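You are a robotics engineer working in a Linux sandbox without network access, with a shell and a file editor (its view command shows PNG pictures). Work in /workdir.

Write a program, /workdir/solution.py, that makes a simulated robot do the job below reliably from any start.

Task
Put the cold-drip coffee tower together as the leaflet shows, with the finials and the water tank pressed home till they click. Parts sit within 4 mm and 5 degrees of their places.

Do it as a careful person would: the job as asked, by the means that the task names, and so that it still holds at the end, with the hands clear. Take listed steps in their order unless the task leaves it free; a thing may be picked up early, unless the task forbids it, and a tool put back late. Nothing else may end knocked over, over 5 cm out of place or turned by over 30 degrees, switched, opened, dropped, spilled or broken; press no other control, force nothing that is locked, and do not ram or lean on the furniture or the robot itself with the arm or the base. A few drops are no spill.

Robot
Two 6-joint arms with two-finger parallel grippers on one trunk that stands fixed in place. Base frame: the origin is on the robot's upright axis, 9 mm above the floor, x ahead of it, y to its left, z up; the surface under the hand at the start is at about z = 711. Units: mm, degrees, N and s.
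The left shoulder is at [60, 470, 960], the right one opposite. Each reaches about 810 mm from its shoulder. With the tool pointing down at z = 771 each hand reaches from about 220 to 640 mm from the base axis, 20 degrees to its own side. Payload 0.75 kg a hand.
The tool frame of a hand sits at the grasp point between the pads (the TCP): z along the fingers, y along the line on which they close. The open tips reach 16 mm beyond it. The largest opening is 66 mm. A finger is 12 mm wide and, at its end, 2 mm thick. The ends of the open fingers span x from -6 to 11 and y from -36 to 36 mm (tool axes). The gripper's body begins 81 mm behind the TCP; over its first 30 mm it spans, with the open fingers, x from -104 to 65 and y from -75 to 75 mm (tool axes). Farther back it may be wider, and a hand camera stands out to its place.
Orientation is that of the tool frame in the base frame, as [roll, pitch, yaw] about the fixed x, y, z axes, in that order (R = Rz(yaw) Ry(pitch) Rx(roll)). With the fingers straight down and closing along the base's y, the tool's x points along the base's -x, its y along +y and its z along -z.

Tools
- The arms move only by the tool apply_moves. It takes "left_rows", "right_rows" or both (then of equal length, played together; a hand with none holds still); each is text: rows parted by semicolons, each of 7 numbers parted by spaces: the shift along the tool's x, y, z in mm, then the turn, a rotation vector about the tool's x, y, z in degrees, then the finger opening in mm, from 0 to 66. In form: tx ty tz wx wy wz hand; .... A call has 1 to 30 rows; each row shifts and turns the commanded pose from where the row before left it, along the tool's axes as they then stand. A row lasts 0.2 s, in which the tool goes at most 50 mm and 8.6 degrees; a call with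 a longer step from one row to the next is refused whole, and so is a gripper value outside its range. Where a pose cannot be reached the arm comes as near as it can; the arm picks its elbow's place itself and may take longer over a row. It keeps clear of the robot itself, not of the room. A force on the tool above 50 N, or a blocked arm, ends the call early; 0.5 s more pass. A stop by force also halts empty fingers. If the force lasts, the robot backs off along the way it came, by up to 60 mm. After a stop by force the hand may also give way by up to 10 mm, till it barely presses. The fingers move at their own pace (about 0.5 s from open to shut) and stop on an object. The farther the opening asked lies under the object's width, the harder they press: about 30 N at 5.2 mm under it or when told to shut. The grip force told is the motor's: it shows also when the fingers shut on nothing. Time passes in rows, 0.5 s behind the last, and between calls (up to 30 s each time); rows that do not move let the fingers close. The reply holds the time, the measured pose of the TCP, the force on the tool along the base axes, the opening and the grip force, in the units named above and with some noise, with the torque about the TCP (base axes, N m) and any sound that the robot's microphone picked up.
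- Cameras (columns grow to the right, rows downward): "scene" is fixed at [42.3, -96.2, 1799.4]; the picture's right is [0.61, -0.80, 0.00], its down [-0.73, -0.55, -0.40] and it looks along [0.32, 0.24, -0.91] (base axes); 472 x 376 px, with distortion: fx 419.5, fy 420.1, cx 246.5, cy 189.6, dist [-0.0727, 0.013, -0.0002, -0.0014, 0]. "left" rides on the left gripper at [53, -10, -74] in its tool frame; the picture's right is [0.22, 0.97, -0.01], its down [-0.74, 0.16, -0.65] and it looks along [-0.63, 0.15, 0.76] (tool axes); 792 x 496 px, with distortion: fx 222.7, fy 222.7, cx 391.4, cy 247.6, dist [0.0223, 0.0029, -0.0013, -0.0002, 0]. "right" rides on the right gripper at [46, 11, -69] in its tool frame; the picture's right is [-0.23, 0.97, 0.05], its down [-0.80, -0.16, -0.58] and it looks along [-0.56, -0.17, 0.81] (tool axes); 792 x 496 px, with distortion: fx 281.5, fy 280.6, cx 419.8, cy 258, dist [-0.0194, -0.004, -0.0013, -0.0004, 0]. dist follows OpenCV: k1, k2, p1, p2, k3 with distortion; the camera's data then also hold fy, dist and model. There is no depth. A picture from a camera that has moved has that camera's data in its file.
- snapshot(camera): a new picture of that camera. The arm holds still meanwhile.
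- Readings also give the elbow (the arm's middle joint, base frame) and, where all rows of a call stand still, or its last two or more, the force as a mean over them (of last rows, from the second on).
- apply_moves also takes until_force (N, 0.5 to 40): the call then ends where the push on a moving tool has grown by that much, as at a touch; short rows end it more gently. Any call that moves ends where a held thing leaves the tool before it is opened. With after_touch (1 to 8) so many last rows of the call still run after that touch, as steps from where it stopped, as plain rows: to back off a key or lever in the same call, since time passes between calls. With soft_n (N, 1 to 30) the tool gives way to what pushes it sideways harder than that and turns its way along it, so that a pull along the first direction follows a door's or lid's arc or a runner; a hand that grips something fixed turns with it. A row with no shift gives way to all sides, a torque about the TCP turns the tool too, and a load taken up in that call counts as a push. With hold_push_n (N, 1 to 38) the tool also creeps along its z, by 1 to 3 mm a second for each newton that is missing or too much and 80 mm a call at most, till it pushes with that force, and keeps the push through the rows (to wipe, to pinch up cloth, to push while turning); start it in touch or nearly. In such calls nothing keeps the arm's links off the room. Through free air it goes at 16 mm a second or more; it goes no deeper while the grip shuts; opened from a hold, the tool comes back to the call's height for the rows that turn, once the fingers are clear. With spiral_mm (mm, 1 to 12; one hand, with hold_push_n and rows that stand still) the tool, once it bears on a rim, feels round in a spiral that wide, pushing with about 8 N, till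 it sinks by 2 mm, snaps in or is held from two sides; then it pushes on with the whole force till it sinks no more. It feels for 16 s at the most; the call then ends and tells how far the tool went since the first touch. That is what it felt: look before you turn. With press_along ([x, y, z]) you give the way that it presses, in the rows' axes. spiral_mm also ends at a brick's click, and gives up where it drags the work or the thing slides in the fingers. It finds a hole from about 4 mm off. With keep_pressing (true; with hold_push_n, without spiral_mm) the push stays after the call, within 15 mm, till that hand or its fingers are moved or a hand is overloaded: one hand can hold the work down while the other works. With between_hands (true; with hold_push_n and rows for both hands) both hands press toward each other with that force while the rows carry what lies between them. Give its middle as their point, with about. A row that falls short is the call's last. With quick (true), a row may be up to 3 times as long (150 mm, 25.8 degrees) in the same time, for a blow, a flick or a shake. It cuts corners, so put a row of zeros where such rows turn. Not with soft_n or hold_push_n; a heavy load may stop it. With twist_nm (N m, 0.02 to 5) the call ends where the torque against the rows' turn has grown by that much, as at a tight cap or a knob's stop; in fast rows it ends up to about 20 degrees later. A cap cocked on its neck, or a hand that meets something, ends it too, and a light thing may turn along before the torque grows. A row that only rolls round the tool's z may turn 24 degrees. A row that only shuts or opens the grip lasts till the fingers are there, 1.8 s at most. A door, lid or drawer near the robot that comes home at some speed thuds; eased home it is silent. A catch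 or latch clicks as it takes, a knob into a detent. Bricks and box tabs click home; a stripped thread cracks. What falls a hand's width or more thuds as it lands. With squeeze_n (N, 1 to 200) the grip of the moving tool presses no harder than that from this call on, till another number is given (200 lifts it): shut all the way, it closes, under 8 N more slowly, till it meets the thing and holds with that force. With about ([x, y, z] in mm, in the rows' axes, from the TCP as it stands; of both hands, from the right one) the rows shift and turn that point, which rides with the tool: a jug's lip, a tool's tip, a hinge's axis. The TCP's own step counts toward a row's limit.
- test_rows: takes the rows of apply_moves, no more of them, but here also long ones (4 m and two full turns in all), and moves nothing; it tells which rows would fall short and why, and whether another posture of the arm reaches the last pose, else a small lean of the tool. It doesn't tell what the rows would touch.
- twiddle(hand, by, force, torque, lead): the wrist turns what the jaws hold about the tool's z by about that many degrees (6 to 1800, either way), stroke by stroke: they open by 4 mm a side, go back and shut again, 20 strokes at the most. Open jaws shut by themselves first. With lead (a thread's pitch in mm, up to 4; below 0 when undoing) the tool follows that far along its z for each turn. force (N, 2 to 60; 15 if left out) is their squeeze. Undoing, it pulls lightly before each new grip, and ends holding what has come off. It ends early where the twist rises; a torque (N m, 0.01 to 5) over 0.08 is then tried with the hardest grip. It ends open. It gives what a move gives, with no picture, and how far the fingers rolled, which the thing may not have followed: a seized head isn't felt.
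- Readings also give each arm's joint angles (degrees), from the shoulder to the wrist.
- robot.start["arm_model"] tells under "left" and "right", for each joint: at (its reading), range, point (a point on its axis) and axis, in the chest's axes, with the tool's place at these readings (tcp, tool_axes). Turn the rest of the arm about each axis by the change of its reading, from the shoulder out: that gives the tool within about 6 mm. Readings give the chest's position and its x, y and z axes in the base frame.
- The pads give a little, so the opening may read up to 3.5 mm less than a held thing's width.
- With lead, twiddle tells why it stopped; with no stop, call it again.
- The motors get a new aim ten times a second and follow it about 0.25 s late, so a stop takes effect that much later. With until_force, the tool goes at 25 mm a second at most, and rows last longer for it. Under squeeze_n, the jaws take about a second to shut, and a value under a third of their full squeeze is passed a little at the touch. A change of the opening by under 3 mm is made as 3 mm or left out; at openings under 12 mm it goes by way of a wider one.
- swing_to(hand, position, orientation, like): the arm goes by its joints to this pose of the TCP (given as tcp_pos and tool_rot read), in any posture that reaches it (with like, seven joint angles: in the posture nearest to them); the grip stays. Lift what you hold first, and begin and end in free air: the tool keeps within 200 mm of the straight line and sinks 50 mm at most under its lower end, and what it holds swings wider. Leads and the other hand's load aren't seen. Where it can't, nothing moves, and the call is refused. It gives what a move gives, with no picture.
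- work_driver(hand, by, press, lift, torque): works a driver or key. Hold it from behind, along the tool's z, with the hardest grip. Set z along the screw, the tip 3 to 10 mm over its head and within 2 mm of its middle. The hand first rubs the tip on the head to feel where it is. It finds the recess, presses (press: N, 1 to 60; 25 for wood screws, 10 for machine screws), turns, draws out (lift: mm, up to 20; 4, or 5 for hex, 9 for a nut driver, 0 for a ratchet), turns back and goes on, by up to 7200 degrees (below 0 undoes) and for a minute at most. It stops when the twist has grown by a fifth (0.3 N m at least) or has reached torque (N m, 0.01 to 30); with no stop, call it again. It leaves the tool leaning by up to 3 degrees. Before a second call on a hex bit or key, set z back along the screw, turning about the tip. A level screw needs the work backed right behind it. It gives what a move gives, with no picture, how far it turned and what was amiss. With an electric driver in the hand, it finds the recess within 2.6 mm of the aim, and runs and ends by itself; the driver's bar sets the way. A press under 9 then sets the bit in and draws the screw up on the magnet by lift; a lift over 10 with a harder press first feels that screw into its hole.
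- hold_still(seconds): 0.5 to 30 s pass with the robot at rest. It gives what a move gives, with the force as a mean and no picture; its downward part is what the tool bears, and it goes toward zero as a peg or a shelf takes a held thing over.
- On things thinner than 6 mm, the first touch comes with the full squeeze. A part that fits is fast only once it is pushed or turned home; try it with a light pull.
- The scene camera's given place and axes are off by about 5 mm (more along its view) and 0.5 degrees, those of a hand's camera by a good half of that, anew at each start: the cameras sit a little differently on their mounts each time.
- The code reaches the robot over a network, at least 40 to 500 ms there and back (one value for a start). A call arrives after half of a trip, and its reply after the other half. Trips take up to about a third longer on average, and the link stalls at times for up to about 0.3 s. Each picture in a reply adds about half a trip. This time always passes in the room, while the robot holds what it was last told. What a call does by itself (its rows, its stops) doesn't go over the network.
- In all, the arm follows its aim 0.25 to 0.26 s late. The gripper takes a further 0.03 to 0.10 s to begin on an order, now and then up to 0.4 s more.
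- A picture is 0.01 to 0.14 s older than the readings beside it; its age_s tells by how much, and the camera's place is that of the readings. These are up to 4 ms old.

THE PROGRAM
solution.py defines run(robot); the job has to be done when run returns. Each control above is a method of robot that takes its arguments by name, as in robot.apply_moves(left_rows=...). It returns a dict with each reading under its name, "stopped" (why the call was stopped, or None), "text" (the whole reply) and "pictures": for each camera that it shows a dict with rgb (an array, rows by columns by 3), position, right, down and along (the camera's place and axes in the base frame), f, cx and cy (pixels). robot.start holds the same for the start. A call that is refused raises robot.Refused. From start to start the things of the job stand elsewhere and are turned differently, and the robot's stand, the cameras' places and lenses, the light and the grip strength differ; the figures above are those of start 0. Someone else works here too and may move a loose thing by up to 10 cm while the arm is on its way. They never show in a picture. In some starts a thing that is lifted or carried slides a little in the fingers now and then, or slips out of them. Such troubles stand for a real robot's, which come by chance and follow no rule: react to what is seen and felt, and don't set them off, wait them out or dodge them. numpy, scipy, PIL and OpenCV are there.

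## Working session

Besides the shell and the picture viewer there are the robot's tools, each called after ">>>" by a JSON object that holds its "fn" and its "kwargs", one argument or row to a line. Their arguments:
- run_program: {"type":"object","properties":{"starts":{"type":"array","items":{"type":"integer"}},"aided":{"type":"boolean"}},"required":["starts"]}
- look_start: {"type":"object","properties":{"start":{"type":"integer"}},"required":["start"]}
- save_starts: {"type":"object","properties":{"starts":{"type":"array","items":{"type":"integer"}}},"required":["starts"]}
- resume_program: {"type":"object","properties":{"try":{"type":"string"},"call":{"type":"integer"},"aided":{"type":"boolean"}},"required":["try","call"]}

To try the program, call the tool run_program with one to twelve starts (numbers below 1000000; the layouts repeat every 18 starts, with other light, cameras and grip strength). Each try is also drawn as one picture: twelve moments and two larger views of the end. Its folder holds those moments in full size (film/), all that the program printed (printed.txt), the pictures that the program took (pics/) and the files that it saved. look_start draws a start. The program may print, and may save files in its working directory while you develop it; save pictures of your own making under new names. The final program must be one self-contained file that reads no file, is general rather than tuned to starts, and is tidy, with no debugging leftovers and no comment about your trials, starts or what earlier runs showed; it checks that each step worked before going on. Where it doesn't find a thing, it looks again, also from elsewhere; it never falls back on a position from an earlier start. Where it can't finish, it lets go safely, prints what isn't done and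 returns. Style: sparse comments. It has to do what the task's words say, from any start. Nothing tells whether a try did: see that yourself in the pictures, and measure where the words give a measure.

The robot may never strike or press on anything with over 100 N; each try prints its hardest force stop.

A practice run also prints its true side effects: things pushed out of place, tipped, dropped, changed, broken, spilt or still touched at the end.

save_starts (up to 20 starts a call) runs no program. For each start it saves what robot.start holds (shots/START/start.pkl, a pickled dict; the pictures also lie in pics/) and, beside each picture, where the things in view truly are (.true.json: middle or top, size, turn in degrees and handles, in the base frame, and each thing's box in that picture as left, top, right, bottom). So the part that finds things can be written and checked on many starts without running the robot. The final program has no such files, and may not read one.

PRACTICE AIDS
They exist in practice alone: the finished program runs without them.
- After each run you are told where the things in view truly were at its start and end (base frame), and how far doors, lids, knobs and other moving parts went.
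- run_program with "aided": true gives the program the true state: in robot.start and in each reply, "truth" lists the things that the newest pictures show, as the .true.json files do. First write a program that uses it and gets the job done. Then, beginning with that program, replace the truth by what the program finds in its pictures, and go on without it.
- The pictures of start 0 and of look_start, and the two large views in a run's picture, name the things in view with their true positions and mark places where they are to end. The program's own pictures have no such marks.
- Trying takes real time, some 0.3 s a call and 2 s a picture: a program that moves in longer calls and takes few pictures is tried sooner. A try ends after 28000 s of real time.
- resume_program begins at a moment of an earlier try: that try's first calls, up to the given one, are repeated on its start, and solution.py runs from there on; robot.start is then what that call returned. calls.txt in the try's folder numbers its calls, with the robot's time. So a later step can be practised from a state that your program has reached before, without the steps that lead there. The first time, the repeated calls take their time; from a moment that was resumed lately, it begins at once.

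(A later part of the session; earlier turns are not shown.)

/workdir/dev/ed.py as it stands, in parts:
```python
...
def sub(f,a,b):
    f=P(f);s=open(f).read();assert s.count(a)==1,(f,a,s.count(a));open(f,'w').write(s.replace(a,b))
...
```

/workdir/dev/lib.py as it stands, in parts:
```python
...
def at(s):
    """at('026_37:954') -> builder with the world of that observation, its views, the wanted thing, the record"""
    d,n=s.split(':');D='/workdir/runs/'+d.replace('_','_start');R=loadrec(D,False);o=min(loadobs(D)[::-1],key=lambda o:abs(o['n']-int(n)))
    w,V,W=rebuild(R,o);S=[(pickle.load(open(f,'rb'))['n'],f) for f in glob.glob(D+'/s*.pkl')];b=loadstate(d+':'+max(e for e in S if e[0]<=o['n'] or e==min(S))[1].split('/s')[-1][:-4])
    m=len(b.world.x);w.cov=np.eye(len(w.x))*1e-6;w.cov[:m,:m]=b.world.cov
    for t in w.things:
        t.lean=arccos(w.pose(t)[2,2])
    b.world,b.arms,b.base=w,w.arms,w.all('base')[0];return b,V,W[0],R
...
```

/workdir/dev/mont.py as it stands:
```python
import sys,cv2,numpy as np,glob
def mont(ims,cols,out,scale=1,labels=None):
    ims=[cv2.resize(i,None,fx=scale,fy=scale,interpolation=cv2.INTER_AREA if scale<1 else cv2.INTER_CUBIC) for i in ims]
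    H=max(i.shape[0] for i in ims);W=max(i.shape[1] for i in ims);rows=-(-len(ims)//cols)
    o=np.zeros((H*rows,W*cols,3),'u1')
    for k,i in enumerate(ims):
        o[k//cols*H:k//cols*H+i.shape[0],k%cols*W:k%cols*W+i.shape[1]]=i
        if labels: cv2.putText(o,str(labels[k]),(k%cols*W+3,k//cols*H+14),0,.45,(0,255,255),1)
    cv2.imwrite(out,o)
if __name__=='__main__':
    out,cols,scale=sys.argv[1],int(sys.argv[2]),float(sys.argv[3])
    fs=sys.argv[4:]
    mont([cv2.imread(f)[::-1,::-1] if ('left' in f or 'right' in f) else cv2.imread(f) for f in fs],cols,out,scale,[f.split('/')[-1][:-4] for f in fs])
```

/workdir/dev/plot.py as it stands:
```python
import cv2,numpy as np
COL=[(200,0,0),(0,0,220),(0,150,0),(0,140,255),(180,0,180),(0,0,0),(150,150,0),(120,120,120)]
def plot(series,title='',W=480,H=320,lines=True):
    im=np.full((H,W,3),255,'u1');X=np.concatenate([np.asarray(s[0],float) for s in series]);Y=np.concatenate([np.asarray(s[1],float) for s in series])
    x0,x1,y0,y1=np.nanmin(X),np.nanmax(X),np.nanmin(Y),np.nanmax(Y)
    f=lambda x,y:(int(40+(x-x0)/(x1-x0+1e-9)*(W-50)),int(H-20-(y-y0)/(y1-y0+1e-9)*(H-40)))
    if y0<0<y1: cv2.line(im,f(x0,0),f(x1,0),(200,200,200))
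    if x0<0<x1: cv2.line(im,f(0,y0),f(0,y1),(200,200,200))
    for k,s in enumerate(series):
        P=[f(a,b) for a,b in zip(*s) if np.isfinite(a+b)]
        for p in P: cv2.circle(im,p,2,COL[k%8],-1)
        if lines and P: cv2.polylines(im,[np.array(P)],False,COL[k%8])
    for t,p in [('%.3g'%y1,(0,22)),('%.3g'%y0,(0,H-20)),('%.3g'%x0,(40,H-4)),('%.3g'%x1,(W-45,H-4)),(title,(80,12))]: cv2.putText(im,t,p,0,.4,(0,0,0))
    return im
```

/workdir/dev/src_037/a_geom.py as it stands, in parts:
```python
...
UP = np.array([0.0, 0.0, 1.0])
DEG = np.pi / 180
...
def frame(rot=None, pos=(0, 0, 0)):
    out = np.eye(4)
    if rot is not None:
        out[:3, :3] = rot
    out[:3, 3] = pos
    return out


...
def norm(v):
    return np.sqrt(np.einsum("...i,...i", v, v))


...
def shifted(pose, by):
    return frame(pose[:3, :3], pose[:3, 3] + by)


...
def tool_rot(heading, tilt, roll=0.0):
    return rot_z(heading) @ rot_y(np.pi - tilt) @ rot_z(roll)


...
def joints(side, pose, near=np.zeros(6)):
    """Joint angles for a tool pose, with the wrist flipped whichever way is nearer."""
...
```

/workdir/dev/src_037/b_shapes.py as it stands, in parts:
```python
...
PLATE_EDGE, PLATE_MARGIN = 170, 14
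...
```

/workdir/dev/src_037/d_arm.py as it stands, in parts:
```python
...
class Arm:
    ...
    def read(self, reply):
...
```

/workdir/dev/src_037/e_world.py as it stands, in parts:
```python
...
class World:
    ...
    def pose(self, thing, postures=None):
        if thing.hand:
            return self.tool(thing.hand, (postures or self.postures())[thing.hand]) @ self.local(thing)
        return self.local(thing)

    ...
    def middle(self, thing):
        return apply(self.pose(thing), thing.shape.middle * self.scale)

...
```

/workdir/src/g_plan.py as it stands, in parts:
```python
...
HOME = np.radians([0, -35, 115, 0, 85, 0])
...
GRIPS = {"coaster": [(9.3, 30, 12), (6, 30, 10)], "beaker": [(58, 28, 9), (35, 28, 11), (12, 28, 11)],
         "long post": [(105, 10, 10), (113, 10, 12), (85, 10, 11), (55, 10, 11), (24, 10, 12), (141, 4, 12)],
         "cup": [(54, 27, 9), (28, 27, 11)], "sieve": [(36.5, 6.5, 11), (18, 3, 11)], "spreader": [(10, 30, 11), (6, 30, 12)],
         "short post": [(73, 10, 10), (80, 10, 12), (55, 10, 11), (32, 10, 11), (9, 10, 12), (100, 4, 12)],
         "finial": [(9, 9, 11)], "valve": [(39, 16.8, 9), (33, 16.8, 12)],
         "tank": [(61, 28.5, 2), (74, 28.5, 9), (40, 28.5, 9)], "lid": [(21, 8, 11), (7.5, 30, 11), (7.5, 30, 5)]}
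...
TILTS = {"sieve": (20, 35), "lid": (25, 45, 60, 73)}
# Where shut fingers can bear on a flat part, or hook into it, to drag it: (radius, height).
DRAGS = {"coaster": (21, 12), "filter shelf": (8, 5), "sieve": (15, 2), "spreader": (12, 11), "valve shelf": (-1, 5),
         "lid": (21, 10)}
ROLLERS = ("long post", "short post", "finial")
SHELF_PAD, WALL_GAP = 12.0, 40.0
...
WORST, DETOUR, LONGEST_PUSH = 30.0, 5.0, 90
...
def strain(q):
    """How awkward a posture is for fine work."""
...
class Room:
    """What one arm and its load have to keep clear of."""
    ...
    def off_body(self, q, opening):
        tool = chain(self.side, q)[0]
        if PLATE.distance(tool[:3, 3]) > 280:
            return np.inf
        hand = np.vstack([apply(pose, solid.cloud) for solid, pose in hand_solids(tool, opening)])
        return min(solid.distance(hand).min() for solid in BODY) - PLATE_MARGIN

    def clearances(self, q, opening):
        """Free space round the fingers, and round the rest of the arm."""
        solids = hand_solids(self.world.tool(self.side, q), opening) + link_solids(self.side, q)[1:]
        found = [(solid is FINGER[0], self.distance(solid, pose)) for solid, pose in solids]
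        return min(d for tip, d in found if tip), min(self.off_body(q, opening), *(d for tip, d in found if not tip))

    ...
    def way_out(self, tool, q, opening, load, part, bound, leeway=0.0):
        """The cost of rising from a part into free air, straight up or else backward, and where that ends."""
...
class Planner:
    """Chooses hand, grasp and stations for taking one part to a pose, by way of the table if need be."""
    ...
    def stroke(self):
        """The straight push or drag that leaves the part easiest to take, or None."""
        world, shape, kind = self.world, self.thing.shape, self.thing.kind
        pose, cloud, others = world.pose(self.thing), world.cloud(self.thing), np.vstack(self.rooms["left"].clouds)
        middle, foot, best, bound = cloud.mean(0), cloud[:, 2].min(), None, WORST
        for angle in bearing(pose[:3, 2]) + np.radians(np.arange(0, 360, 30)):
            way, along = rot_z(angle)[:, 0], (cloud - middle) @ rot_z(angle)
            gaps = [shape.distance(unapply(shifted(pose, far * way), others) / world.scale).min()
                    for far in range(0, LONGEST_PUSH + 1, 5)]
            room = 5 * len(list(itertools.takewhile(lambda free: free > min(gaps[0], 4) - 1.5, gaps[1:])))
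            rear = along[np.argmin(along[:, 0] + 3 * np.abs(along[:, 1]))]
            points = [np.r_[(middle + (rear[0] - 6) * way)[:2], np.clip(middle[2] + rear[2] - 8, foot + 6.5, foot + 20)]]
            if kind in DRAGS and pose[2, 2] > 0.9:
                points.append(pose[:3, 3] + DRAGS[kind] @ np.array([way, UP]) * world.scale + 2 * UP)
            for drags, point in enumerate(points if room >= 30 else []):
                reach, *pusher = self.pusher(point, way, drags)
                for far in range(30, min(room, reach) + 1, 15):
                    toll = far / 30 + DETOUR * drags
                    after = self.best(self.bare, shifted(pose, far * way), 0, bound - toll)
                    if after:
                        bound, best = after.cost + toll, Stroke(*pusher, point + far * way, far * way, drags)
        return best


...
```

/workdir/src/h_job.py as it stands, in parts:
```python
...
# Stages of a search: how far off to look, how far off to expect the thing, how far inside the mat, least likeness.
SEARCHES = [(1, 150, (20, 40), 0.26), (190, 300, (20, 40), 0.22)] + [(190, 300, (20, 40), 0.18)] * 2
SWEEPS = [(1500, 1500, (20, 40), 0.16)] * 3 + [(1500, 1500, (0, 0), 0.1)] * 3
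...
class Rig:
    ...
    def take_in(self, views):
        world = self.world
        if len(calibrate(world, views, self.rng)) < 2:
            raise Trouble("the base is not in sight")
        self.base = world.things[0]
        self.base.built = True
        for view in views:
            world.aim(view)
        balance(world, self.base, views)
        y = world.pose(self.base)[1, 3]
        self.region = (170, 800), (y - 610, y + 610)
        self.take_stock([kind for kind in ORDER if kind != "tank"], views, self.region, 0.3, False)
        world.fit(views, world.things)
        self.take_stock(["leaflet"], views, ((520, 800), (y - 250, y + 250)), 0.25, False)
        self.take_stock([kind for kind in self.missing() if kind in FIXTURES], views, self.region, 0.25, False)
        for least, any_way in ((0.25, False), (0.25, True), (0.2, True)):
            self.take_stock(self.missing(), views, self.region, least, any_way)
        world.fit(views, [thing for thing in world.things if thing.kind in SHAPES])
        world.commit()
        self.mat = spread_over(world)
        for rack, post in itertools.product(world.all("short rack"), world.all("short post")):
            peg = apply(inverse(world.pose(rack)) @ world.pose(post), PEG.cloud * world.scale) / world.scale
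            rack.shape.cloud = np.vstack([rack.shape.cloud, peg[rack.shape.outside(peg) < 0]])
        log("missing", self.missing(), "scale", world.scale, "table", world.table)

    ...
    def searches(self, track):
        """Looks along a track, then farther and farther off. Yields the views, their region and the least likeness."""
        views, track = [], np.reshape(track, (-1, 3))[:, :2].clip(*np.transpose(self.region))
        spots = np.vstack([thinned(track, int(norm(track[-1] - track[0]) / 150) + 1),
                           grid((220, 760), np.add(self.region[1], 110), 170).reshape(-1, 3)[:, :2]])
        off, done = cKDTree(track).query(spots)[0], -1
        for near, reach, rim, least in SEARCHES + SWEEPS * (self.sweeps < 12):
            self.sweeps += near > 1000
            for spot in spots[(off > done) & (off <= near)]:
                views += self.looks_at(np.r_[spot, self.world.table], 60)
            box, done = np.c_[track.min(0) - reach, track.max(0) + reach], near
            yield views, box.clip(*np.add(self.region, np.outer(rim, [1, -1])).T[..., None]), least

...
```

```bash
cd /workdir/dev; export OMP_NUM_THREADS=1 OPENBLAS_NUM_THREADS=1; sed -n '/^1411.*PUSH/,/^1442.*LOST/p;/^1492.*PUSH/,/^1560/p' ../runs/039_start123/log.txt | cut -c1-140; echo; sed -n '/^59[0-9]/,/^612/p' ../runs/039_start124/log.txt | cut -c1-140
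```

```text
1411/1892   PUSH right [ 72.4 -19.5   0. ] 1
1416/1964     glide [ 2.2  1.3  0.9  0.1 -0.4 -0.1] [-1.5 -1.4  2.5] 
1417/1965       inch [  0.1   0.5 -18.9] step 6.0 owed -0.9 [0.9 0.5 1. ] 
1418/1966       inch [  0.3   0.6 -11.9] step 6.0 owed -1.1 [-1.4 -1.4  3.1] 
1419/1967       inch [-1.7 -0.9 -6.1] step 5.9 owed 0.2 [-1.5 -2.1  2.1] 
1420/1968       inch [ 0.2 -0.3 -3.3] step 3.1 owed 0.4 [0.3 0.7 1. ] 
1421/1969       inch [ 0.4 -0.2 -0.8] step 2.2 owed -0.1 [-2.  -0.5  1.9] 
1422/1970       inch [ 0.1  0.3 -0.3] step 1.1 owed 0.6 [-1.4 -1.2  2.8] 
1424/1972       inch [ 68.8 -18.2  -0. ] step 5.0 owed 1.6 [-2.5 -1.5  8.3] 
1425/1973       inch [ 63.5 -16.6   1.7] step 5.0 owed 0.5 [-1.8 -1.4  3.9] 
1426/1974       inch [ 59.3 -14.8   1.5] step 5.0 owed 1.0 [-2.7 -1.1  2.4] 
1427/1975       inch [ 54.7 -13.9   0.9] step 5.0 owed 1.0 [-2.3 -1.3  2.5] 
1428/1976       inch [ 49.9 -13.1   0.6] step 5.0 owed 0.8 [-3.3 -1.3  1.7] 
1429/1977       inch [ 45.4 -11.7   0.8] step 5.0 owed 0.8 [-2.6 -0.9  2.6] 
1430/1978       inch [ 39.6 -10.9  -0.5] step 5.0 owed -0.1 [-2.5 -0.4  2.8] 
1431/1979       inch [34.4 -9.8 -0.8] step 5.0 owed -0.4 [-3.  -0.9  2.2] 
1432/1979       inch [30.  -7.3 -1.1] step 5.0 owed 0.1 [-2.8 -1.   2.1] 
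1433/1980       inch [25.2 -6.6 -0.8] step 5.0 owed 0.3 [-1.8 -1.2  1.5] 
1434/1981       inch [20.9 -4.8 -0. ] step 5.0 owed 0.5 [-3.3 -1.6  1.6] 
1435/1982       inch [17.4 -3.4 -0.1] step 5.0 owed 1.7 [-2.5 -0.9  2. ] 
1436/1983       inch [12.6 -2.3 -0. ] step 5.0 owed 1.2 [-3.  -1.8  1.4] 
1437/1984       inch [ 6.9 -1.   0.6] step 5.0 owed 0.0 [-3.2 -1.4  1.2] 
1438/1985       inch [ 4.2 -0.2 -0.5] step 3.5 owed 0.6 [-2.5 -0.7  2.3] 
1439/1986       inch [ 0.9  0.1 -0.6] step 2.2 owed -0.6 [-2.6 -1.1  2. ] 
1440/1987       inch [-0.5  0.5 -0.6] step 1.2 owed -0.3 [-2.6 -0.5  1.9] 
1442/1990     glide [ 2.8  0.5  0.7  0.1 -0.4  0.2] [ 2.5  2.1 -2.6] 
1442/1990   LOST lid [ 252.9 -237.1  723.7] None
1492/1993   PUSH right [ 52.6 -28.8   0. ] 1
1497/2102     glide [ 1.8  1.3 -0.6 -0.  -0.3 -0.1] [-1.7 -0.8  1.7] 
1498/2103       inch [  0.2   0.6 -18.7] step 6.0 owed 0.3 [2.  0.4 0.7] 
1499/2104       inch [  0.4   0.2 -12.8] step 6.0 owed 0.3 [-2.  -1.8  2.4] 
1500/2105       inch [-0.2  0.2 -6.3] step 6.0 owed -0.2 [-0.9 -0.7  2.6] 
1501/2106       inch [ 0.   0.2 -3.8] step 3.2 owed 0.6 [-2.1 -1.   2.7] 
1502/2107       inch [-0.2 -0.3 -1.5] step 2.2 owed 0.4 [-1.6 -1.5  1.7] 
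1503/2108       inch [-0.  -0.1  0.7] step 1.8 owed -0.1 [-1.4 -1.7  2.7] 
1505/2110       inch [ 48.2 -27.    0.4] step 5.0 owed 0.1 [-1.2 -1.6  5.7] 
1506/2111       inch [ 44.1 -23.6   2.7] step 5.0 owed -0.1 [-2.2 -0.6  2.1] 
1507/2112       inch [ 39.4 -21.7   0. ] step 5.0 owed -0.1 [-1.1 -0.4 -2.1] 
1508/2113       inch [ 34.8 -18.5   0.4] step 5.0 owed -0.5 [-2.5 -1.8  2.8] 
1509/2114       inch [ 31.1 -15.6  -0.2] step 5.0 owed 0.3 [-2.2 -1.2  1.3] 
1510/2115       inch [ 25.6 -14.8  -0.1] step 5.0 owed 0.1 [-2.3 -1.5  2. ] 
1511/2116       inch [ 21.5 -11.6  -0.2] step 5.0 owed -0.1 [-2.8 -0.1  2.5] 
1512/2117       inch [17.  -9.2 -1.2] step 5.0 owed -0.1 [-1.8 -0.9  1.8] 
1513/2118       inch [13.1 -7.9 -1.5] step 5.0 owed 1.0 [-2.6 -1.2  1.5] 
1514/2119       inch [ 9.6 -4.4 -0.2] step 5.0 owed 1.0 [-3.5  0.3  2. ] 
1515/2120       inch [ 5.6 -2.2  0.2] step 5.0 owed 1.1 [-2.9 -0.8  2.3] 
1516/2121       inch [ 2.3 -0.4  0.7] step 3.0 owed 0.0 [-3.  -0.1  2.2] 
1517/2122       inch [ 0.8 -0.   0.5] step 2.2 owed 0.7 [-2.5 -0.3  1.4] 
1518/2123       inch [-0.1  0.5  1.5] step 1.0 owed 0.5 [-3.4 -0.7  2.5] 
1520/2126     glide [ 1.4  0.8 -0.5  0.1 -0.5  0.1] [ 1.8  0.7 -3.4] 
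1520/2126   LOST lid [ 235.7 -248.4  723.8] None
1522/2129     glide [ 1.2  0.2  0.3 -0.   0.1 -0.3] [ 2.1  0.3 -2.8] 
1530/2129    near
1547/2129    near
1562/2129   examined lid 148:-1/0.33 149:-2/0.31 141:-4/0.29 152:-4/0.29 151:-5/0.28 153:-9/0.23 139:-9/0.24 141:-12/0.21
1562/2129   false lid [ 329.2 -155.9   28.5] [-0.   0.5 -0.9]
1562/2129    near
1575/2129   examined lid 0:87/0.83 1:79/0.78 171:48/0.83 173:35/0.70 170:28/0.62 166:27/0.61 166:24/0.59 163:11/0.44
1575/2129   found lid [ 185.8 -221.4   13.4] [0. 0. 1.]
1575/2129   TROUBLE no hand can bring the lid to its place
1575/2129   PUSH right [ 62.6 -41.3   0. ] 1
1580/2248     glide [ 3.   1.7 -0.8  0.2 -0.6  0.4] [-2.  -1.1  0.4] 
1581/2249       inch [  1.6   0.7 -19.2] step 6.0 owed 1.0 [1.3 0.8 1.8] 
1582/2250       inch [ -1.3  -0.2 -12.9] step 6.0 owed 0.5 [-1.5 -1.6  1.9] 
1583/2251       inch [-0.7  0.  -6.5] step 6.0 owed -0.1 [-1.4 -1.2  1.4] 
1584/2252       inch [-0.  -0.7 -4. ] step 3.3 owed 0.7 [-0.3 -0.6  1.6] 
1585/2253       inch [ 0.3  0.3 -1.4] step 2.2 owed 0.2 [-1.6  0.3  1.7] 
1586/2254       inch [ 0.   0.1 -0. ] step 1.7 owed 0.4 [-0.4 -0.8  1.1] 
1588/2256       inch [ 59.3 -37.2   0.3] step 5.0 owed -0.1 [-2.8 -0.8  2.5] 
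1589/2257       inch [ 55.2 -35.    1.6] step 5.0 owed 0.4 [-2.7 -1.   1.3] 
1590/2258       inch [ 51.5 -31.9   1.4] step 5.0 owed 0.4 [-2.8 -1.   1.8] 
1591/2259       inch [ 46.3 -30.8   0.2] step 5.0 owed 0.4 [-2.5 -1.4  1.8] 
1592/2260       inch [ 42.4 -27.5  -0.3] step 5.0 owed 0.2 [-2.3 -1.3  1.6] 
1593/2261       inch [ 38.9 -24.3   0.2] step 5.0 owed 0.5 [-2.1 -0.4  1.5] 
1594/2262       inch [ 34.4 -22.8  -0.2] step 5.0 owed 0.7 [-2.4 -1.6  2.7] 
1595/2263       inch [ 29.4 -19.   -0.3] step 5.0 owed -0.7 [-2.7 -1.5  0.8] 
1596/2264       inch [ 25.7 -16.4   0.3] step 5.0 owed 0.4 [-2.5 -1.4  1.8] 
1597/2265       inch [ 21.2 -14.3  -0.1] step 5.0 owed 0.4 [-3.4 -0.3  1.4] 
1598/2266       inch [ 17.5 -11.3   0.7] step 5.0 owed 0.5 [-1.2 -1.1  2.1] 
1599/2267       inch [13.6 -8.9  0. ] step 5.0 owed 0.8 [-2.3 -1.2  1.2] 
1600/2268       inch [10.1 -6.9  0.2] step 5.0 owed 1.5 [-2.6 -0.9  3. ] 
1601/2269       inch [ 6.4 -4.1  0.5] step 5.0 owed 1.5 [-2.8 -0.3  1.6] 
1602/2270       inch [ 3.  -1.7  0.6] step 3.8 owed 0.6 [-2.9 -0.3  1.2] 
1603/2271       inch [ 0.6 -0.8  0.3] step 2.2 owed 0.1 [-3.  -0.2  1.5] 
1604/2272       inch [-0.4 -0.5  0.1] step 1.2 owed 0.3 [-2.5 -0.3  1.5] 
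1606/2275     glide [ 1.3  1.2 -0.3  0.2 -0.4  0.3] [ 1.5  1.3 -3.6] 
1606/2275   LOST lid [ 248.7 -262.2  723.7] None
1608/2277     glide [ 1.   0.1 -1.3  0.1 -0.3  0.1] [ 3.4  1.5 -2.7] 
1615/2277    near
1633/2277    near
1633/2277    near
1647/2277   examined lid 0:83/0.80 2:70/0.79 0:56/0.64 169:40/0.73 171:37/0.70 171:31/0.63 171:30/0.63 166:27/0.61
1647/2277   found lid [ 188.7 -223.6   13.4] [0. 0. 1.]
1647/2277   TROUBLE no hand can bring the lid to its place
1647/2277   PUSH right [ 55.9 -21.7   0. ] 1
1652/2375     glide [ 0.4  0.2  0.7 -0.2 -0.2  0. ] [-1.  -1.1  1.6] 
1653/2376       inch [ -0.3  -0.1 -19. ] step 6.0 owed -0.7 [-2.  -1.3  2.4] 
1654/2377       inch [ -0.2  -0.2 -12.9] step 6.0 owed -0.2 [-1.3 -0.8  1.7] 
1655/2378       inch [ 0.5 -0.2 -6.7] step 6.0 owed -0.2 [-1.7 -1.5  3.2] 
1656/2379       inch [-0.7 -0.  -2.7] step 3.3 owed -0.6 [-2.3 -1.1  2.1] 
1657/2380       inch [-1.4 -0.8 -0.6] step 2.2 owed 0.1 [-0.6 -0.9  2.2] 
1659/2382       inch [ 50.  -18.3   2.3] step 5.0 owed -0.9 [-1.8 -1.2  2.9] 
1660/2383       inch [ 45.  -16.6  -0.6] step 5.0 owed -0.3 [-0.4 -0.4 -2.6] 
1661/2384       inch [ 40.  -14.8   0.7] step 5.0 owed -0.3 [-2.7 -1.4  1.5] 
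1662/2385       inch [ 36.2 -13.5   0.5] step 5.0 owed 1.1 [-2.8 -1.   1.9] 
1663/2386       inch [ 31.8 -11.9   0.3] step 5.0 owed 1.0 [-3.  -1.5  2.5] 
1664/2387       inch [ 27.5 -10.1   0.6] step 5.0 owed 1.1 [-2.1 -0.6  2.4] 
1665/2388       inch [23.2 -8.2 -0.1] step 5.0 owed 1.0 [-2.6 -0.9  1.3] 
1666/2389       inch [19.  -6.6  0.9] step 5.0 owed 1.3 [-2.7 -1.2  1.3] 
1667/2390       inch [13.6 -4.6  0.1] step 5.0 owed 0.1 [-1.9 -0.9  1.1] 
1668/2391       inch [ 9.7 -2.8 -0.3] step 5.0 owed 0.7 [-2.4 -2.1  1.2] 
1669/2392       inch [ 4.2 -1.4 -0.2] step 5.0 owed -0.1 [-2.9 -1.4  2.5] 
1670/2393       inch [ 3.1 -1.   0.3] step 2.2 owed 1.0 [-2.7 -1.4  1.7] 
1671/2394       inch [0.8 0.1 0.1] step 2.2 owed 0.4 [-3.  -0.1  1.7] 
1672/2395       inch [ 0.4  1.2 -0.3] step 1.0 owed 0.5 [-2.5 -1.3  1.9] 
1674/2398     glide [ 1.7  1.1  1.8  0.2 -0.5  0.1] [ 3.3  1.1 -2. ] 
1674/2398   LOST lid [ 244.2 -246.4  723.7] None
1683/2398    near
1701/2398    near
1715/2398   examined lid 0:89/0.82 1:88/0.82 0:87/0.82 168:52/0.84 172:42/0.74 167:36/0.68 162:28/0.60 168:23/0.55
1715/2398   found lid [ 190.5 -224.9   13.4] [-0.  0.  1.]
1715/2398   TROUBLE no hand can bring the lid to its place
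1715/2398   PUSH right [ 42.5 -14.7   0. ] 1
1720/2491     glide [ 0.   0.   0.4 -0.  -0.1 -0.3] [-1.9 -3.   2.5] 
1721/2492       inch [ -0.8  -0.7 -18.5] step 6.0 owed -0.9 [-1.7 -1.6  1.8] 
1722/2493       inch [ -0.5   0.4 -12.8] step 6.0 owed 0.3 [-0.8 -1.2  2.2] 
1723/2494       inch [-0.9 -0.9 -6.1] step 6.0 owed -0.5 [-1.5 -1.4  1.9] 
1724/2495       inch [ 0.5  0.9 -2.8] step 3.1 owed -0.3 [ 1.1 -0.2  0.9] 
1725/2496       inch [-0.4  0.1 -0.8] step 2.2 owed 0.2 [-1.6 -1.3  3.4] 
1726/2497       inch [ 0.2 -0.6 -0.3] step 1.1 owed 0.7 [-1.3 -2.7  2.9] 
1728/2499       inch [ 36.5 -12.7   1.9] step 5.0 owed -1.7 [-1.  -1.1  4.2] 
1729/2500       inch [ 34.1 -10.8   1.9] step 5.0 owed 2.1 [-3.7 -0.4  2.1] 
1730/2501       inch [28.9 -9.6  0.6] step 5.0 owed 1.2 [-2.3 -2.   1.5] 
1731/2502       inch [24.3 -8.9  0. ] step 5.0 owed 1.2 [-2.4 -0.8  2.4] 
1732/2503       inch [19.6 -6.6  0.5] step 5.0 owed 0.7 [-1.9 -2.   1.8] 
1733/2504       inch [14.8 -5.1  0.2] step 5.0 owed 0.5 [-2.9 -1.5  1.4] 
1734/2505       inch [10.2 -3.8  0.2] step 5.0 owed 0.5 [-2.4 -0.4  2.3] 
1735/2506       inch [ 5.2 -2.8 -0.9] step 5.0 owed 0.3 [-2.9 -1.4  1.7] 
1736/2507       inch [ 2.8 -0.7  0.5] step 2.9 owed 0.1 [-3.1 -1.   1.3] 
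1737/2508       inch [2.  0.2 0.3] step 2.2 owed 1.3 [-2.2 -1.1  2.6] 
1738/2509       inch [-0.   0.5  0.9] step 2.1 owed 1.0 [-2.7 -1.1  1.7] 
1740/2512     glide [ 2.9  0.9 -0.5  0.  -0.5 -0.1] [ 2.5  1.9 -2.8] 
1740/2512   LOST lid [ 233.  -240.2  723.8] None
1742/2515     glide [ 0.7  0.6 -0.5  0.2 -0.1  0.1] [ 2.8  1.5 -2.8] 
1750/2515    near
1767/2515    near
1781/2515   examined lid 0:85/0.80 0:81/0.78 2:77/0.76 172:52/0.84 171:50/0.82 166:46/0.78 167:39/0.71 172:32/0.65
1781/2515   found lid [ 193.3 -225.9   13.4] [-0.  0.  1.]
1781/2515   TROUBLE no hand can bring the lid to its place
1781/2515   PUSH right [ 51.3 -31.1   0. ] 1
1786/2607     glide [ 0.8  0.   0.5 -0.2 -0.3 -0.3] [-1.1 -1.6  1.9] 
1787/2608       inch [ -0.6   0.1 -20.2] step 6.0 owed 0.7 [-1.6 -1.8  2.3] 
1788/2609       inch [  0.1   0.1 -13.8] step 6.0 owed 0.1 [-1.7 -1.8  2.2] 
1789/2610       inch [ 0.   0.5 -7.7] step 6.0 owed 0.0 [-2.7 -1.5  2.8] 
1790/2611       inch [-0.7 -1.2 -4. ] step 3.9 owed 0.1 [-1.6 -1.4  2.3] 
1791/2612       inch [ 0.5  0.5 -1.5] step 2.2 owed -0.2 [1.1 0.9 1.6] 
1792/2613       inch [1.  0.9 0.3] step 1.8 owed 0.0 [-4.2 -4.1  6.8] 
1794/2615       inch [ 46.  -28.1   1.7] step 5.0 owed -1.5 [-0.8 -1.6  6. ] 
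1795/2616       inch [ 42.7 -25.8   1.7] step 5.0 owed 0.9 [-3.  -0.4  1.7] 
1796/2617       inch [ 39.1 -22.9   1.2] step 5.0 owed 1.1 [-2.7 -0.6  1.6] 
1797/2618       inch [ 34.2 -19.9   0.4] step 5.0 owed -0.0 [-2.1 -1.2  1.8] 
1798/2619       inch [ 29.6 -16.6   0.3] step 5.0 owed -0.6 [-2.4 -0.9  1.9] 
1799/2620       inch [ 26.5 -14.5   0.6] step 5.0 owed 1.2 [-2.9 -0.7  1.6] 
1800/2621       inch [ 20.8 -12.2   0.7] step 5.0 owed -0.2 [-2.1 -2.3  1.7] 
1801/2622       inch [17.  -9.2  1.1] step 5.0 owed 0.2 [-2.2 -2.3  2.5] 
1802/2623       inch [12.  -8.4  1.1] step 5.0 owed 0.5 [-2.3 -1.1  2.1] 
1803/2624       inch [ 8.5 -5.6  0. ] step 5.0 owed 0.8 [-2.3 -0.8  1.1] 
1804/2625       inch [ 4.3 -3.3 -0.7] step 5.0 owed 0.8 [-2.7 -0.9  1.1] 
1805/2625       inch [ 1.8 -1.7  0.2] step 2.7 owed 0.3 [-3.  -0.6  1.4] 
1806/2626       inch [ 0.7 -1.2  0.8] step 2.2 owed 1.2 [-3.1 -0.8  1.5] 
1807/2627       inch [-1.6  0.9  0.5] step 1.5 owed -0.7 [-2.5 -0.7  1.2] 
1809/2631     glide [ 0.6  0.1  0.2  0.2 -0.   0.2] [ 2.1  1.4 -3. ] 
1809/2631   LOST lid [ 246.2 -257.9  723.7] None
1811/2633     glide [ 1.7  1.3 -0.4  0.1 -0.4 -0.4] [ 3.1  1.2 -3.1] 
1819/2633    near
1837/2633    near
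1852/2633   examined lid 0:92/0.88 0:91/0.87 2:78/0.79 174:55/0.93 169:38/0.73 175:34/0.68 165:32/0.65 172:31/0.68
1852/2633   found lid [ 196.5 -227.3   13.4] [-0.  0.  1.]
1852/2633   TROUBLE no hand can bring the lid to its place
1852/2633   PUSH right [ 32.3 -31.4   0. ] 1
1857/2734     glide [ 1.1  1.  -0.7 -0.  -0.1  0.2] [-2.1 -0.9  2.2] 
1858/2735       inch [ -0.1   0.5 -19.7] step 6.0 owed 1.4 [1.  1.  1.6] 
1859/2736       inch [ -0.3   0.  -13.2] step 6.0 owed 0.5 [-1.  -1.1  2.1] 
1860/2737       inch [-0.7 -0.9 -7. ] step 6.0 owed 0.2 [-0.1 -1.   1.6] 
1861/2738       inch [ 1.4  1.2 -4.7] step 3.5 owed 1.3 [0.6 1.5 1.4] 
1862/2739       inch [-0.4  0.2 -0.6] step 2.3 owed -0.9 [-2.1 -1.7  2.6] 
1864/2741       inch [ 27.3 -27.5   0.8] step 5.0 owed -0.8 [-2.3 -1.4  3. ] 
1865/2742       inch [ 25.5 -24.    0.6] step 5.0 owed 1.3 [-3.1 -0.2  2. ] 
1866/2743       inch [ 21.3 -20.9   0.5] step 5.0 owed 0.7 [-1.7 -0.2  2.1] 
1867/2744       inch [ 18.  -17.    1.8] step 5.0 owed 0.4 [-2.5 -2.3  2.1] 
1868/2745       inch [ 14.8 -14.8   0.4] step 5.0 owed 1.5 [-1.5  0.1 -2.6] 
1869/2746       inch [ 11.3 -10.4   1.2] step 5.0 owed 0.5 [-2.5 -1.3  1.7] 
1870/2747       inch [ 7.6 -6.7  0.2] step 5.0 owed 0.1 [-2.5 -1.   2. ] 
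1871/2747       inch [ 3.2 -2.9 -0.3] step 5.0 owed -0.8 [-2.4 -0.6  1.9] 
1872/2748       inch [ 1.6 -1.6 -0.1] step 2.2 owed 0.2 [-2.9 -1.5  2. ] 
1873/2749       inch [ 0.1  0.7 -0.6] step 2.2 owed -0.4 [-2.7 -1.2  2. ] 
1875/2753     glide [ 1.   0.4  0.9  0.1 -0.3  0.1] [ 3.2  1.4 -3.3] 
1875/2753   LOST lid [ 228.5 -259.4  723.7] None
1877/2755     glide [ 0.5 -0.5 -0.1 -0.1 -0.2  0.1] [ 2.4  1.6 -3.1] 
1885/2755    near
1900/2755   examined lid 0:93/0.88 0:93/0.88 0:90/0.86 8:37/0.59 165:30/0.63 163:30/0.64 162:29/0.62 162:24/0.59
1900/2755   found lid [ 200.6 -231.    13.4] [-0.  0.  1.]
1900/2755 LID right lean 50  cost 10.1 skew 0
1904/2755     searched 0.79 0.82
1904/2755   obs lid 0.79 tower 1.00 
1904/2755    near
1905/2807     glide [-2.1  0.4  1.7 -0.2  0.   0. ] [-3.  -0.9  2.1] 
1906/2807     searched 0.83 0.82
1906/2807   obs lid 0.83 tower 1.00 
1906/2807    near
1907/2809       inch [ -0.4   0.8 -17.2] step 6.0 owed -0.4 [-2.2 -1.4  2.3] 
1908/2810       inch [  0.2   0.5 -10.4] step 6.0 owed -0.8 [-2.  -1.   1.5] 
1909/2811       inch [-0.3 -0.2 -3.8] step 5.2 owed -1.4 [-2.9 -2.6  2. ] 
1910/2812       inch [-0.1  0.2 -2.3] step 2.2 owed 0.7 [-1.8 -1.3  2.6] 
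1911/2813       inch [-0.6  0.1  0.4] step 2.2 owed -0.1 [-1.8 -2.   2.4] 
1912/2813       inch [-22.   12.7   0.1] step 6.0 owed 0.8 [ 3.1  0.8 -4.1] 
1913/2814       inch [-17.6   9.5  -0.7] step 6.0 owed 1.1 [ 2.6  0.8 -3.5] 
1914/2815       inch [-11.5   6.6  -0.5] step 6.0 owed 0.1 [ 2.4  1.3 -2.6] 
1915/2816       inch [-6.4  3.7 -0.3] step 6.0 owed 0.2 [ 1.8  2.  -3.4] 
1916/2817       inch [-2.9  0.2 -0.3] step 3.7 owed -1.0 [ 2.3  1.2 -2.3] 
1917/2818       inch [-1.8 -0.9 -0.2] step 2.2 owed 0.7 [ 2.9  0.8 -3.3] 
1918/2819       inch [-0.8 -0.9 -0.2] step 1.4 owed 1.1 [ 2.1  0.6 -1.2] 
1919/2821   grip 13.9 of 15.3 [-0.2  1.2  0.5 -0.2 -0.4 -0.1]
1920/2823     glide [ 0.6  0.4  0.1  0.  -0.5  0.2] [ 2.3  1.8 -3.7] 
1921/2825     glide [ 1.7  0.5  0.1 -0.1 -0.3  0.1] [ 2.4  1.  -4.4] 
1922/2825     searched 0.69 0.65
1922/2825   obs lid 0.69 tower 1.00 
1922/2825   in hand [-0.6  0.1  0.7 -0.3 -0.5  0. ]
1922/2825   to seat
1928/2825     searched 0.57 0.72
1928/2825   obs lid 0.72 tower 1.11 
1928/2825   in hand [ 0.3  0.4  1.5 -0.4 -0.5 -0. ]
1929/2837     glide [-0.1 -0.6 -0.5  0.1 -0.  -0.2] [-0.3 -0.3  2.1] 
1931/2837     searched 0.71 0.71
1931/2837   obs lid 0.71 tower 0.95 
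1931/2837   in hand [ 0.1  0.2  1.5 -0.3 -0.5 -0. ]
1932/2840       inch [ -1.1   0.  -10.5] step 2.5 owed 1.4 [ 0.3 -0.5  2.1] 
1933/2841       inch [ 0.3  0.4 -5.9] step 2.5 owed -1.1 [0.4 0.8 1.8] 
1934/2842       inch [-0.  -0.1 -4.9] step 2.5 owed 1.5 [-0.5  0.   1.9] 
1935/2843       inch [-0.2 -0.3 -2.4] step 2.4 owed 1.0 [ 0.1 -0.4  2.2] 
1936/2843       inch [ 0.7 -0.3 -0.7] step 2.2 owed 1.2 [-0.2 -0.7  2.6] 
1937/2844       inch [0.2 0.  0.4] step 1.7 owed -0.1 [0.3 0.2 1.3] 
1937/2844   at 0 [ 0.   0.1 -0.5  0.2 -0.2 -0.4]
1939/2844     searched 0.78 0.79
1939/2844   obs lid 0.78 tower 1.03 
1939/2844   in hand [ 0.2  0.1  1.4 -0.4 -0.5  0.1]
1939/2844   seen at [ 0.  -0.2 -0.4  0.3 -0.1  0. ]
1941/2849     glide [-0.3 -0.1  1.4  0.1 -0.5  0.5] [ 0.   0.3 -1.9] 
1944/2849     searched 0.35 0.80
1944/2849   obs lid 0.80 tower 1.17 
1944/2849   end [ 0.3 -0.7 -2.6  0.5 -0.   0. ]

590/795       inch [-0.2 -0.3 -8.5] step 6.0 owed 1.1 [-2.4  1.4  2. ] 
591/796       inch [-0.6 -0.1 -3.9] step 4.2 owed 0.4 [-2.4  2.5  1.7] 
592/797       inch [-1.1  0.6 -1.9] step 2.2 owed 0.5 [-1.3  0.9  2.4] 
593/798       inch [ 1.8 -1.8  1.1] step 2.2 owed -0.4 [ 0.7 -0.1  1.3] 
594/799       inch [-43.5  -0.9  -0.1] step 6.0 owed 0.3 [ 3.  -2.4 -3.7] 
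595/800       inch [-38.3  -0.2  -0.7] step 6.0 owed 1.0 [ 3.1 -2.5 -2.7] 
596/801       inch [-32.3  -0.4  -0.1] step 6.0 owed 0.7 [ 1.9 -1.9 -3.8] 
597/802       inch [-25.9  -0.7  -0.6] step 6.0 owed 0.1 [ 1.7 -1.9 -3.1] 
598/803       inch [-19.   -0.9  -0.7] step 6.0 owed -0.8 [ 2.4 -2.7 -1.6] 
599/804       inch [-14.   -0.5   0.2] step 6.0 owed 1.0 [ 2.  -2.2 -2.7] 
600/805       inch [-8.  -0.5 -0.1] step 6.0 owed 0.7 [ 2.1 -0.9 -2.6] 
601/806       inch [-4.7 -0.4  0.6] step 4.0 owed 1.2 [ 2.4 -2.6 -3. ] 
602/807       inch [-1.6 -0.   0.1] step 2.3 owed 0.0 [ 2.8 -1.3 -3.6] 
603/808       inch [0.2 0.2 0.2] step 1.9 owed 0.1 [ 3.  -1.8 -3.4] 
604/809     glide [ 2.2 -0.7  0.8 -0.2 -0.  -0.1] [ 1.2 -1.  -2.4] 
605/811     glide [ 0.1 -0.4 -0.7 -0.3 -0.  -0.3] [ 1.8 -1.8 -2.9] 
606/814     glide [-0.9  1.   0.2  0.3  0.1  0.1] [ 0.2 -1.7 -2.8] 
607/819     glide [ 0.2 -0.8  0.6  0.1 -0.2 -0.1] [ 0.1 -0.4 -2.6] 
608/821 SHOVED
609/823 saved 7
609/823 SIEVE left lean 10  cost 3.9 skew 0
612/823     searched 0.07 0.12
```

```bash
cd /workdir/dev; export OMP_NUM_THREADS=1 OPENBLAS_NUM_THREADS=1; cat > /tmp/a5.py <<'E'
exec(open("/workdir/dev/lib.py").read())
b,V,th,R=at(sys.argv[1]);w=b.world;t0=time.time()
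print(th.kind,w.pose(th)[:3,3],w.table,[(t.kind,w.middle(t)[:2].round()) for t in w.things if norm(w.middle(t)-w.middle(th))<280])
P=Planner(w,th,b.mat);way=np.array([1.,0,0]);point=w.pose(th)[:3,3]+DRAGS[th.kind]@np.array([way,UP])*w.scale+2*UP;room=Room(w,'right')
for heading,tilt,roll in itertools.product((150,180,210),(42,49,56),range(0,360,90)):
    rot=tool_rot(heading*DEG,tilt*DEG,roll*DEG);tool=frame(rot,point-16*rot[:,2]);q=w.joints('right',tool,HOME/2)
    if strain(q)<30: print(heading,tilt,roll,'%.1f'%strain(q),np.round(P.rooms['right'].clearances(q,0),1),[round(room.off_body(w.joints('right',shifted(tool,h*UP),q),0)) for h in (0,20,35,55)],np.round(room.clearances(w.joints('right',shifted(tool,20*UP),q),0),1),room.way_out(tool,q,0,None,point[None],WORST)[0])
E
python3 /tmp/a5.py 039_112:716; python3 /tmp/a5.py 039_118:739
```

```text
spreader [ 170.16 -376.38  728.35] 728.3461279315784 [('finial', array([ 195., -322.])), ('spreader', array([ 170., -376.]))]
150 42 90 0.4 [11.  -3.2] [-3, -3, -3, -3] [ 8.4 -3.5] 4.11255283543651
150 42 180 0.2 [10.5 -4.9] [-5, -4, -4, -4] [ 8.1 -4. ] 4.053543413210619
150 42 270 0.4 [11.  -3.3] [-3, -3, -3, -3] [ 9.1 -2.7] 4.143225843233769
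150 49 90 0.4 [11.   1.3] [1, -4, -4, -4] [ 8.5 -3.9] 4.1164074071475
150 49 180 0.2 [10.  -4.8] [-2, -4, -4, -4] [ 8.4 -4.3] 4.054015363697216
150 49 270 0.4 [11.   0.5] [1, -3, -3, -3] [ 9.3 -3.1] 4.14021773650137
150 56 90 0.4 [10.9  2.4] [2, -4, -4, -4] [ 8.6 -4.4] 4.129561817255888
150 56 180 0.2 [  9.5 -25.9] [3, -5, -4, -4] [ 8.6 -5.9] 4.064494071909507
150 56 270 0.4 [10.9  1.7] [2, -3, -3, -3] [ 9.5 -3.4] 4.1479641378332905
180 42 90 0.3 [11.   3.8] [4, -1, -1, -1] [10.1 -0.7] 4.107426237958912
180 42 180 0.1 [10.5  2.4] [2, -3, -3, -3] [ 8.6 -2.7] 4.0386641965254775
180 42 270 0.3 [11.   3.1] [3, -1, -1, -1] [10.1 -1.4] 4.118387799734551
180 49 90 0.3 [11.   5.1] [5, -1, -1, -1] [10.2 -1.1] 4.1184013299312845
180 49 180 0.1 [10.  -4.8] [5, -3, -3, -3] [ 8.9 -2.8] 4.0479990218894715
180 49 270 0.3 [11.   4.4] [4, -2, -2, -2] [10.2 -1.7] 4.126068053676821
180 56 90 0.4 [10.9  3. ] [6, -1, -1, -1] [10.3 -1.4] 4.143389615028857
180 56 180 0.2 [  9.5 -25.9] [6, -3, -3, -3] [ 9.2 -5.9] 4.068956294319325
180 56 270 0.4 [10.9  3. ] [6, -2, -2, -2] [10.3 -1.9] 4.1485184909683595
210 42 90 0.3 [11.  -7.4] [-7, -2, -2, -2] [ 9.1 -2. ] 4.108916020541623
210 42 180 0.1 [10.5 -5.4] [-5, -3, -3, -3] [ 8.1 -2.6] 4.02962601704869
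210 42 270 0.2 [11.  -9.4] [-9, -3, -3, -2] [ 8.4 -2.9] 4.098817406610171
210 49 90 0.3 [11.  -4.3] [-4, -2, -2, -2] [ 9.3 -2. ] 4.1262511776580535
210 49 180 0.1 [10.  -4.8] [1, -3, -3, -3] [ 8.4 -2.6] 4.046655708322554
210 49 270 0.3 [11.  -0.6] [-1, -3, -3, -3] [ 8.5 -2.7] 4.115544589737225
210 56 90 0.4 [10.9  1.9] [2, -2, -2, -2] [ 9.5 -2.1] 4.1608992875045905
210 56 180 0.2 [  9.5 -25.9] [2, -3, -3, -3] [ 8.6 -5.9] 4.081073456420759
210 56 270 0.3 [10.9  2.5] [3, -3, -3, -3] [ 8.6 -2.9] 4.149734324909279
spreader [ 174.54 -338.46  723.97] 723.9598495040156 [('valve shelf', array([ 230., -158.])), ('lid', array([ 366., -437.])), ('finial', array([ 303., -284.])), ('spreader', array([ 175., -338.]))]
150 42 0 3.5 [ 9.2 -0.5] [0, -3, -3, -3] [12.5 -2.8] 4.901997411309403
150 42 90 0.3 [10.5 -1.7] [-2, -3, -3, -3] [12.2 -3.2] 4.106427488642559
150 42 180 0.2 [10.   0.5] [0, -3, -4, -4] [11.9 -3.4] 4.062307470077155
150 42 270 0.4 [10.5 -2.4] [-2, -2, -3, -3] [12.9 -2.5] 4.167820796594534
150 49 90 0.4 [10.4  2.5] [3, -2, -3, -3] [12.3 -2.4] 4.115317375132732
150 49 180 0.2 [  9.5 -10.7] [3, -3, -3, -3] [12.2 -2.5] inf
150 49 270 0.4 [10.4  1.9] [2, -2, -2, -2] [13.1 -1.6] 4.168257752028906
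150 56 90 0.4 [10.4  2.5] [5, -2, -2, -2] [12.4 -1.6] 4.13388179102201
150 56 180 0.3 [  9.  -26.4] [5, -2, -2, -2] [ 12.4 -11. ] inf
150 56 270 0.5 [10.4  2.5] [4, -1, -1, -1] [13.4 -0.6] 4.180183301804585
180 42 90 0.3 [10.5  2.8] [3, -1, -1, -1] [13.9 -0.8] 4.10044949726492
180 42 180 0.1 [10.   5.1] [5, -2, -2, -2] [12.5 -2.2] 4.046129440091573
180 42 270 0.3 [10.5  2.8] [3, -1, -1, -1] [13.9 -0.8] 4.140693549729303
180 49 90 0.3 [10.4  4.7] [5, 0, 0, 0] [14.  0.] 4.120139534499914
180 49 180 0.2 [ 9.5 -5.3] [7, -1, -1, -1] [12.7 -1.3] 4.063849047419415
180 49 270 0.4 [10.4  4.7] [5, 0, 0, 0] [14. -0.] 4.156352901727654
180 56 90 0.4 [10.4  2.5] [7, 1, 1, 1] [14.2  0.9] 4.157582487555244
180 56 180 0.3 [  9.  -26.4] [7, 0, 0, 0] [13.  -6.4] 4.100832100776413
180 56 270 0.4 [10.4  2.5] [7, 1, 1, 1] [14.2  0.9] 4.190724361418422
210 42 90 0.2 [10.5 -2.2] [-2, 0, 0, 0] [12.9 -0.3] 4.108153585324986
210 42 180 0.1 [10.   2.1] [2, -1, -1, -1] [11.9 -1.3] 4.042568470059983
210 42 270 0.3 [10.5 -0.9] [-1, -1, -1, -1] [12.2 -1. ] 4.12515950095436
210 49 90 0.3 [10.4  0.6] [4, 1, 1, 1] [13.1  0.5] 4.136665690515178
210 49 180 0.2 [ 9.5 -5.3] [4, 0, 0, 0] [12.2 -0.4] 4.075312024148036
210 49 270 0.3 [10.4  0.6] [4, 0, 0, 0] [12.3 -0.3] 4.151106089320799
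210 56 90 0.4 [ 10.4 -10.4] [5, 1, 2, 2] [13.4  1.5] 4.191195400863616
210 56 180 0.3 [  9.  -26.4] [6, 1, 1, 1] [12.4 -6.4] 4.138512152472103
210 56 270 0.4 [ 10.4 -10.4] [6, 1, 1, 1] [12.4  0.5] 4.220172367656364
```

```bash
cd /workdir; python3 - <<'E'
exec(open('/workdir/dev/ed.py').read())
sub('g','''DRAGS = {"coaster": (21, 12), "filter shelf": (8, 5), "sieve": (15, 2), "spreader": (12, 11), "valve shelf": (-1, 5),
         "lid": (21, 10)}
''','''DRAGS = {"coaster": (22, 14), "filter shelf": (8, 7), "spreader": (19, 14), "valve shelf": (0, 7)}
''')
sub('g','# Where shut fingers can bear on a flat part, or hook into it, to drag it: (radius, height).','# Where shut fingers can hook into a flat part, or bear on its cork, to drag it: (radius, height).')
sub('g',' * world.scale + 2 * UP)',' * world.scale)')
sub('g','toll = far / 30 + DETOUR * drags','toll = far / 30 + DETOUR * (drags == (kind in GRIPS))')
sub('h','''SEARCHES = [(1, 150, (20, 40), 0.26), (190, 300, (20, 40), 0.22)] + [(190, 300, (20, 40), 0.18)] * 2''','''SEARCHES = [(1, 150, (20, 40), 0.26), (110, 150, (-20, 20), 0.26), (190, 300, (20, 40), 0.22),
            (190, 300, (20, 40), 0.18), (190, 300, (-10, 40), 0.18)]''')
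sub('h','''int(norm(track[-1] - track[0]) / 150) + 1),
''','''int(norm(track[-1] - track[0]) / 150) + 1), [PLATE_EDGE, track[0, 1]],
''')
E
sed -n '/def searches/,/yield views/p' src/h_job.py; sed -n '/def stroke/,/return best$/p' src/g_plan.py; ls runs/039_start124/pics | awk 'NR%12==0' | head -30; sed -n '606,630p' runs/039_start124/calls.txt | cut -c1-80
```

```text
    def searches(self, track):
        """Looks along a track, then farther and farther off. Yields the views, their region and the least likeness."""
        views, track = [], np.reshape(track, (-1, 3))[:, :2].clip(*np.transpose(self.region))
        spots = np.vstack([thinned(track, int(norm(track[-1] - track[0]) / 150) + 1), [PLATE_EDGE, track[0, 1]],
                           grid((220, 760), np.add(self.region[1], 110), 170).reshape(-1, 3)[:, :2]])
        off, done = cKDTree(track).query(spots)[0], -1
        for near, reach, rim, least in SEARCHES + SWEEPS * (self.sweeps < 12):
            self.sweeps += near > 1000
            for spot in spots[(off > done) & (off <= near)]:
                views += self.looks_at(np.r_[spot, self.world.table], 60)
            box, done = np.c_[track.min(0) - reach, track.max(0) + reach], near
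            yield views, box.clip(*np.add(self.region, np.outer(rim, [1, -1])).T[..., None]), least
    def stroke(self):
        """The straight push or drag that leaves the part easiest to take, or None."""
        world, shape, kind = self.world, self.thing.shape, self.thing.kind
        pose, cloud, others = world.pose(self.thing), world.cloud(self.thing), np.vstack(self.rooms["left"].clouds)
        middle, foot, best, bound = cloud.mean(0), cloud[:, 2].min(), None, WORST
        for angle in bearing(pose[:3, 2]) + np.radians(np.arange(0, 360, 30)):
            way, along = rot_z(angle)[:, 0], (cloud - middle) @ rot_z(angle)
            gaps = [shape.distance(unapply(shifted(pose, far * way), others) / world.scale).min()
                    for far in range(0, LONGEST_PUSH + 1, 5)]
            room = 5 * len(list(itertools.takewhile(lambda free: free > min(gaps[0], 4) - 1.5, gaps[1:])))
            rear = along[np.argmin(along[:, 0] + 3 * np.abs(along[:, 1]))]
            points = [np.r_[(middle + (rear[0] - 6) * way)[:2], np.clip(middle[2] + rear[2] - 8, foot + 6.5, foot + 20)]]
            if kind in DRAGS and pose[2, 2] > 0.9:
                points.append(pose[:3, 3] + DRAGS[kind] @ np.array([way, UP]) * world.scale)
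            for drags, point in enumerate(points if room >= 30 else []):
                reach, *pusher = self.pusher(point, way, drags)
                for far in range(30, min(room, reach) + 1, 15):
                    toll = far / 30 + DETOUR * (drags == (kind in GRIPS))
                    after = self.best(self.bare, shifted(pose, far * way), 0, bound - toll)
                    if after:
                        bound, best = after.cost + toll, Stroke(*pusher, point + far * way, far * way, drags)
        return best
013_left.png
036_left.png
058_right.png
081_right.png
1003_right.png
166_right.png
219_right.png
242_right.png
263_left.png
292_left.png
316_left.png
336_right.png
370_left.png
389_left.png
412_right.png
432_right.png
457_right.png
509_left.png
533_right.png
559_right.png
583_left.png
606_left.png
667_left.png
685_right.png
711_left.png
732_left.png
752_left.png
771_right.png
794_right.png
816_left.png
606 814.4 s apply_moves
607 819.6 s apply_moves
608 821.0 s apply_moves
609 823.0 s swing_to
610 827.2 s swing_to
611 828.3 s hold_still
612 828.4 s snapshot
613 830.3 s apply_moves
614 831.7 s swing_to
615 832.9 s swing_to
616 834.0 s hold_still
617 834.2 s snapshot
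618 836.7 s swing_to
619 837.8 s hold_still
620 837.9 s snapshot
621 839.7 s swing_to
622 840.8 s hold_still
623 840.9 s snapshot
624 842.8 s swing_to
625 843.9 s hold_still
626 844.0 s snapshot
627 845.9 s swing_to
628 847.0 s hold_still
629 847.1 s snapshot
630 850.1 s swing_to
```

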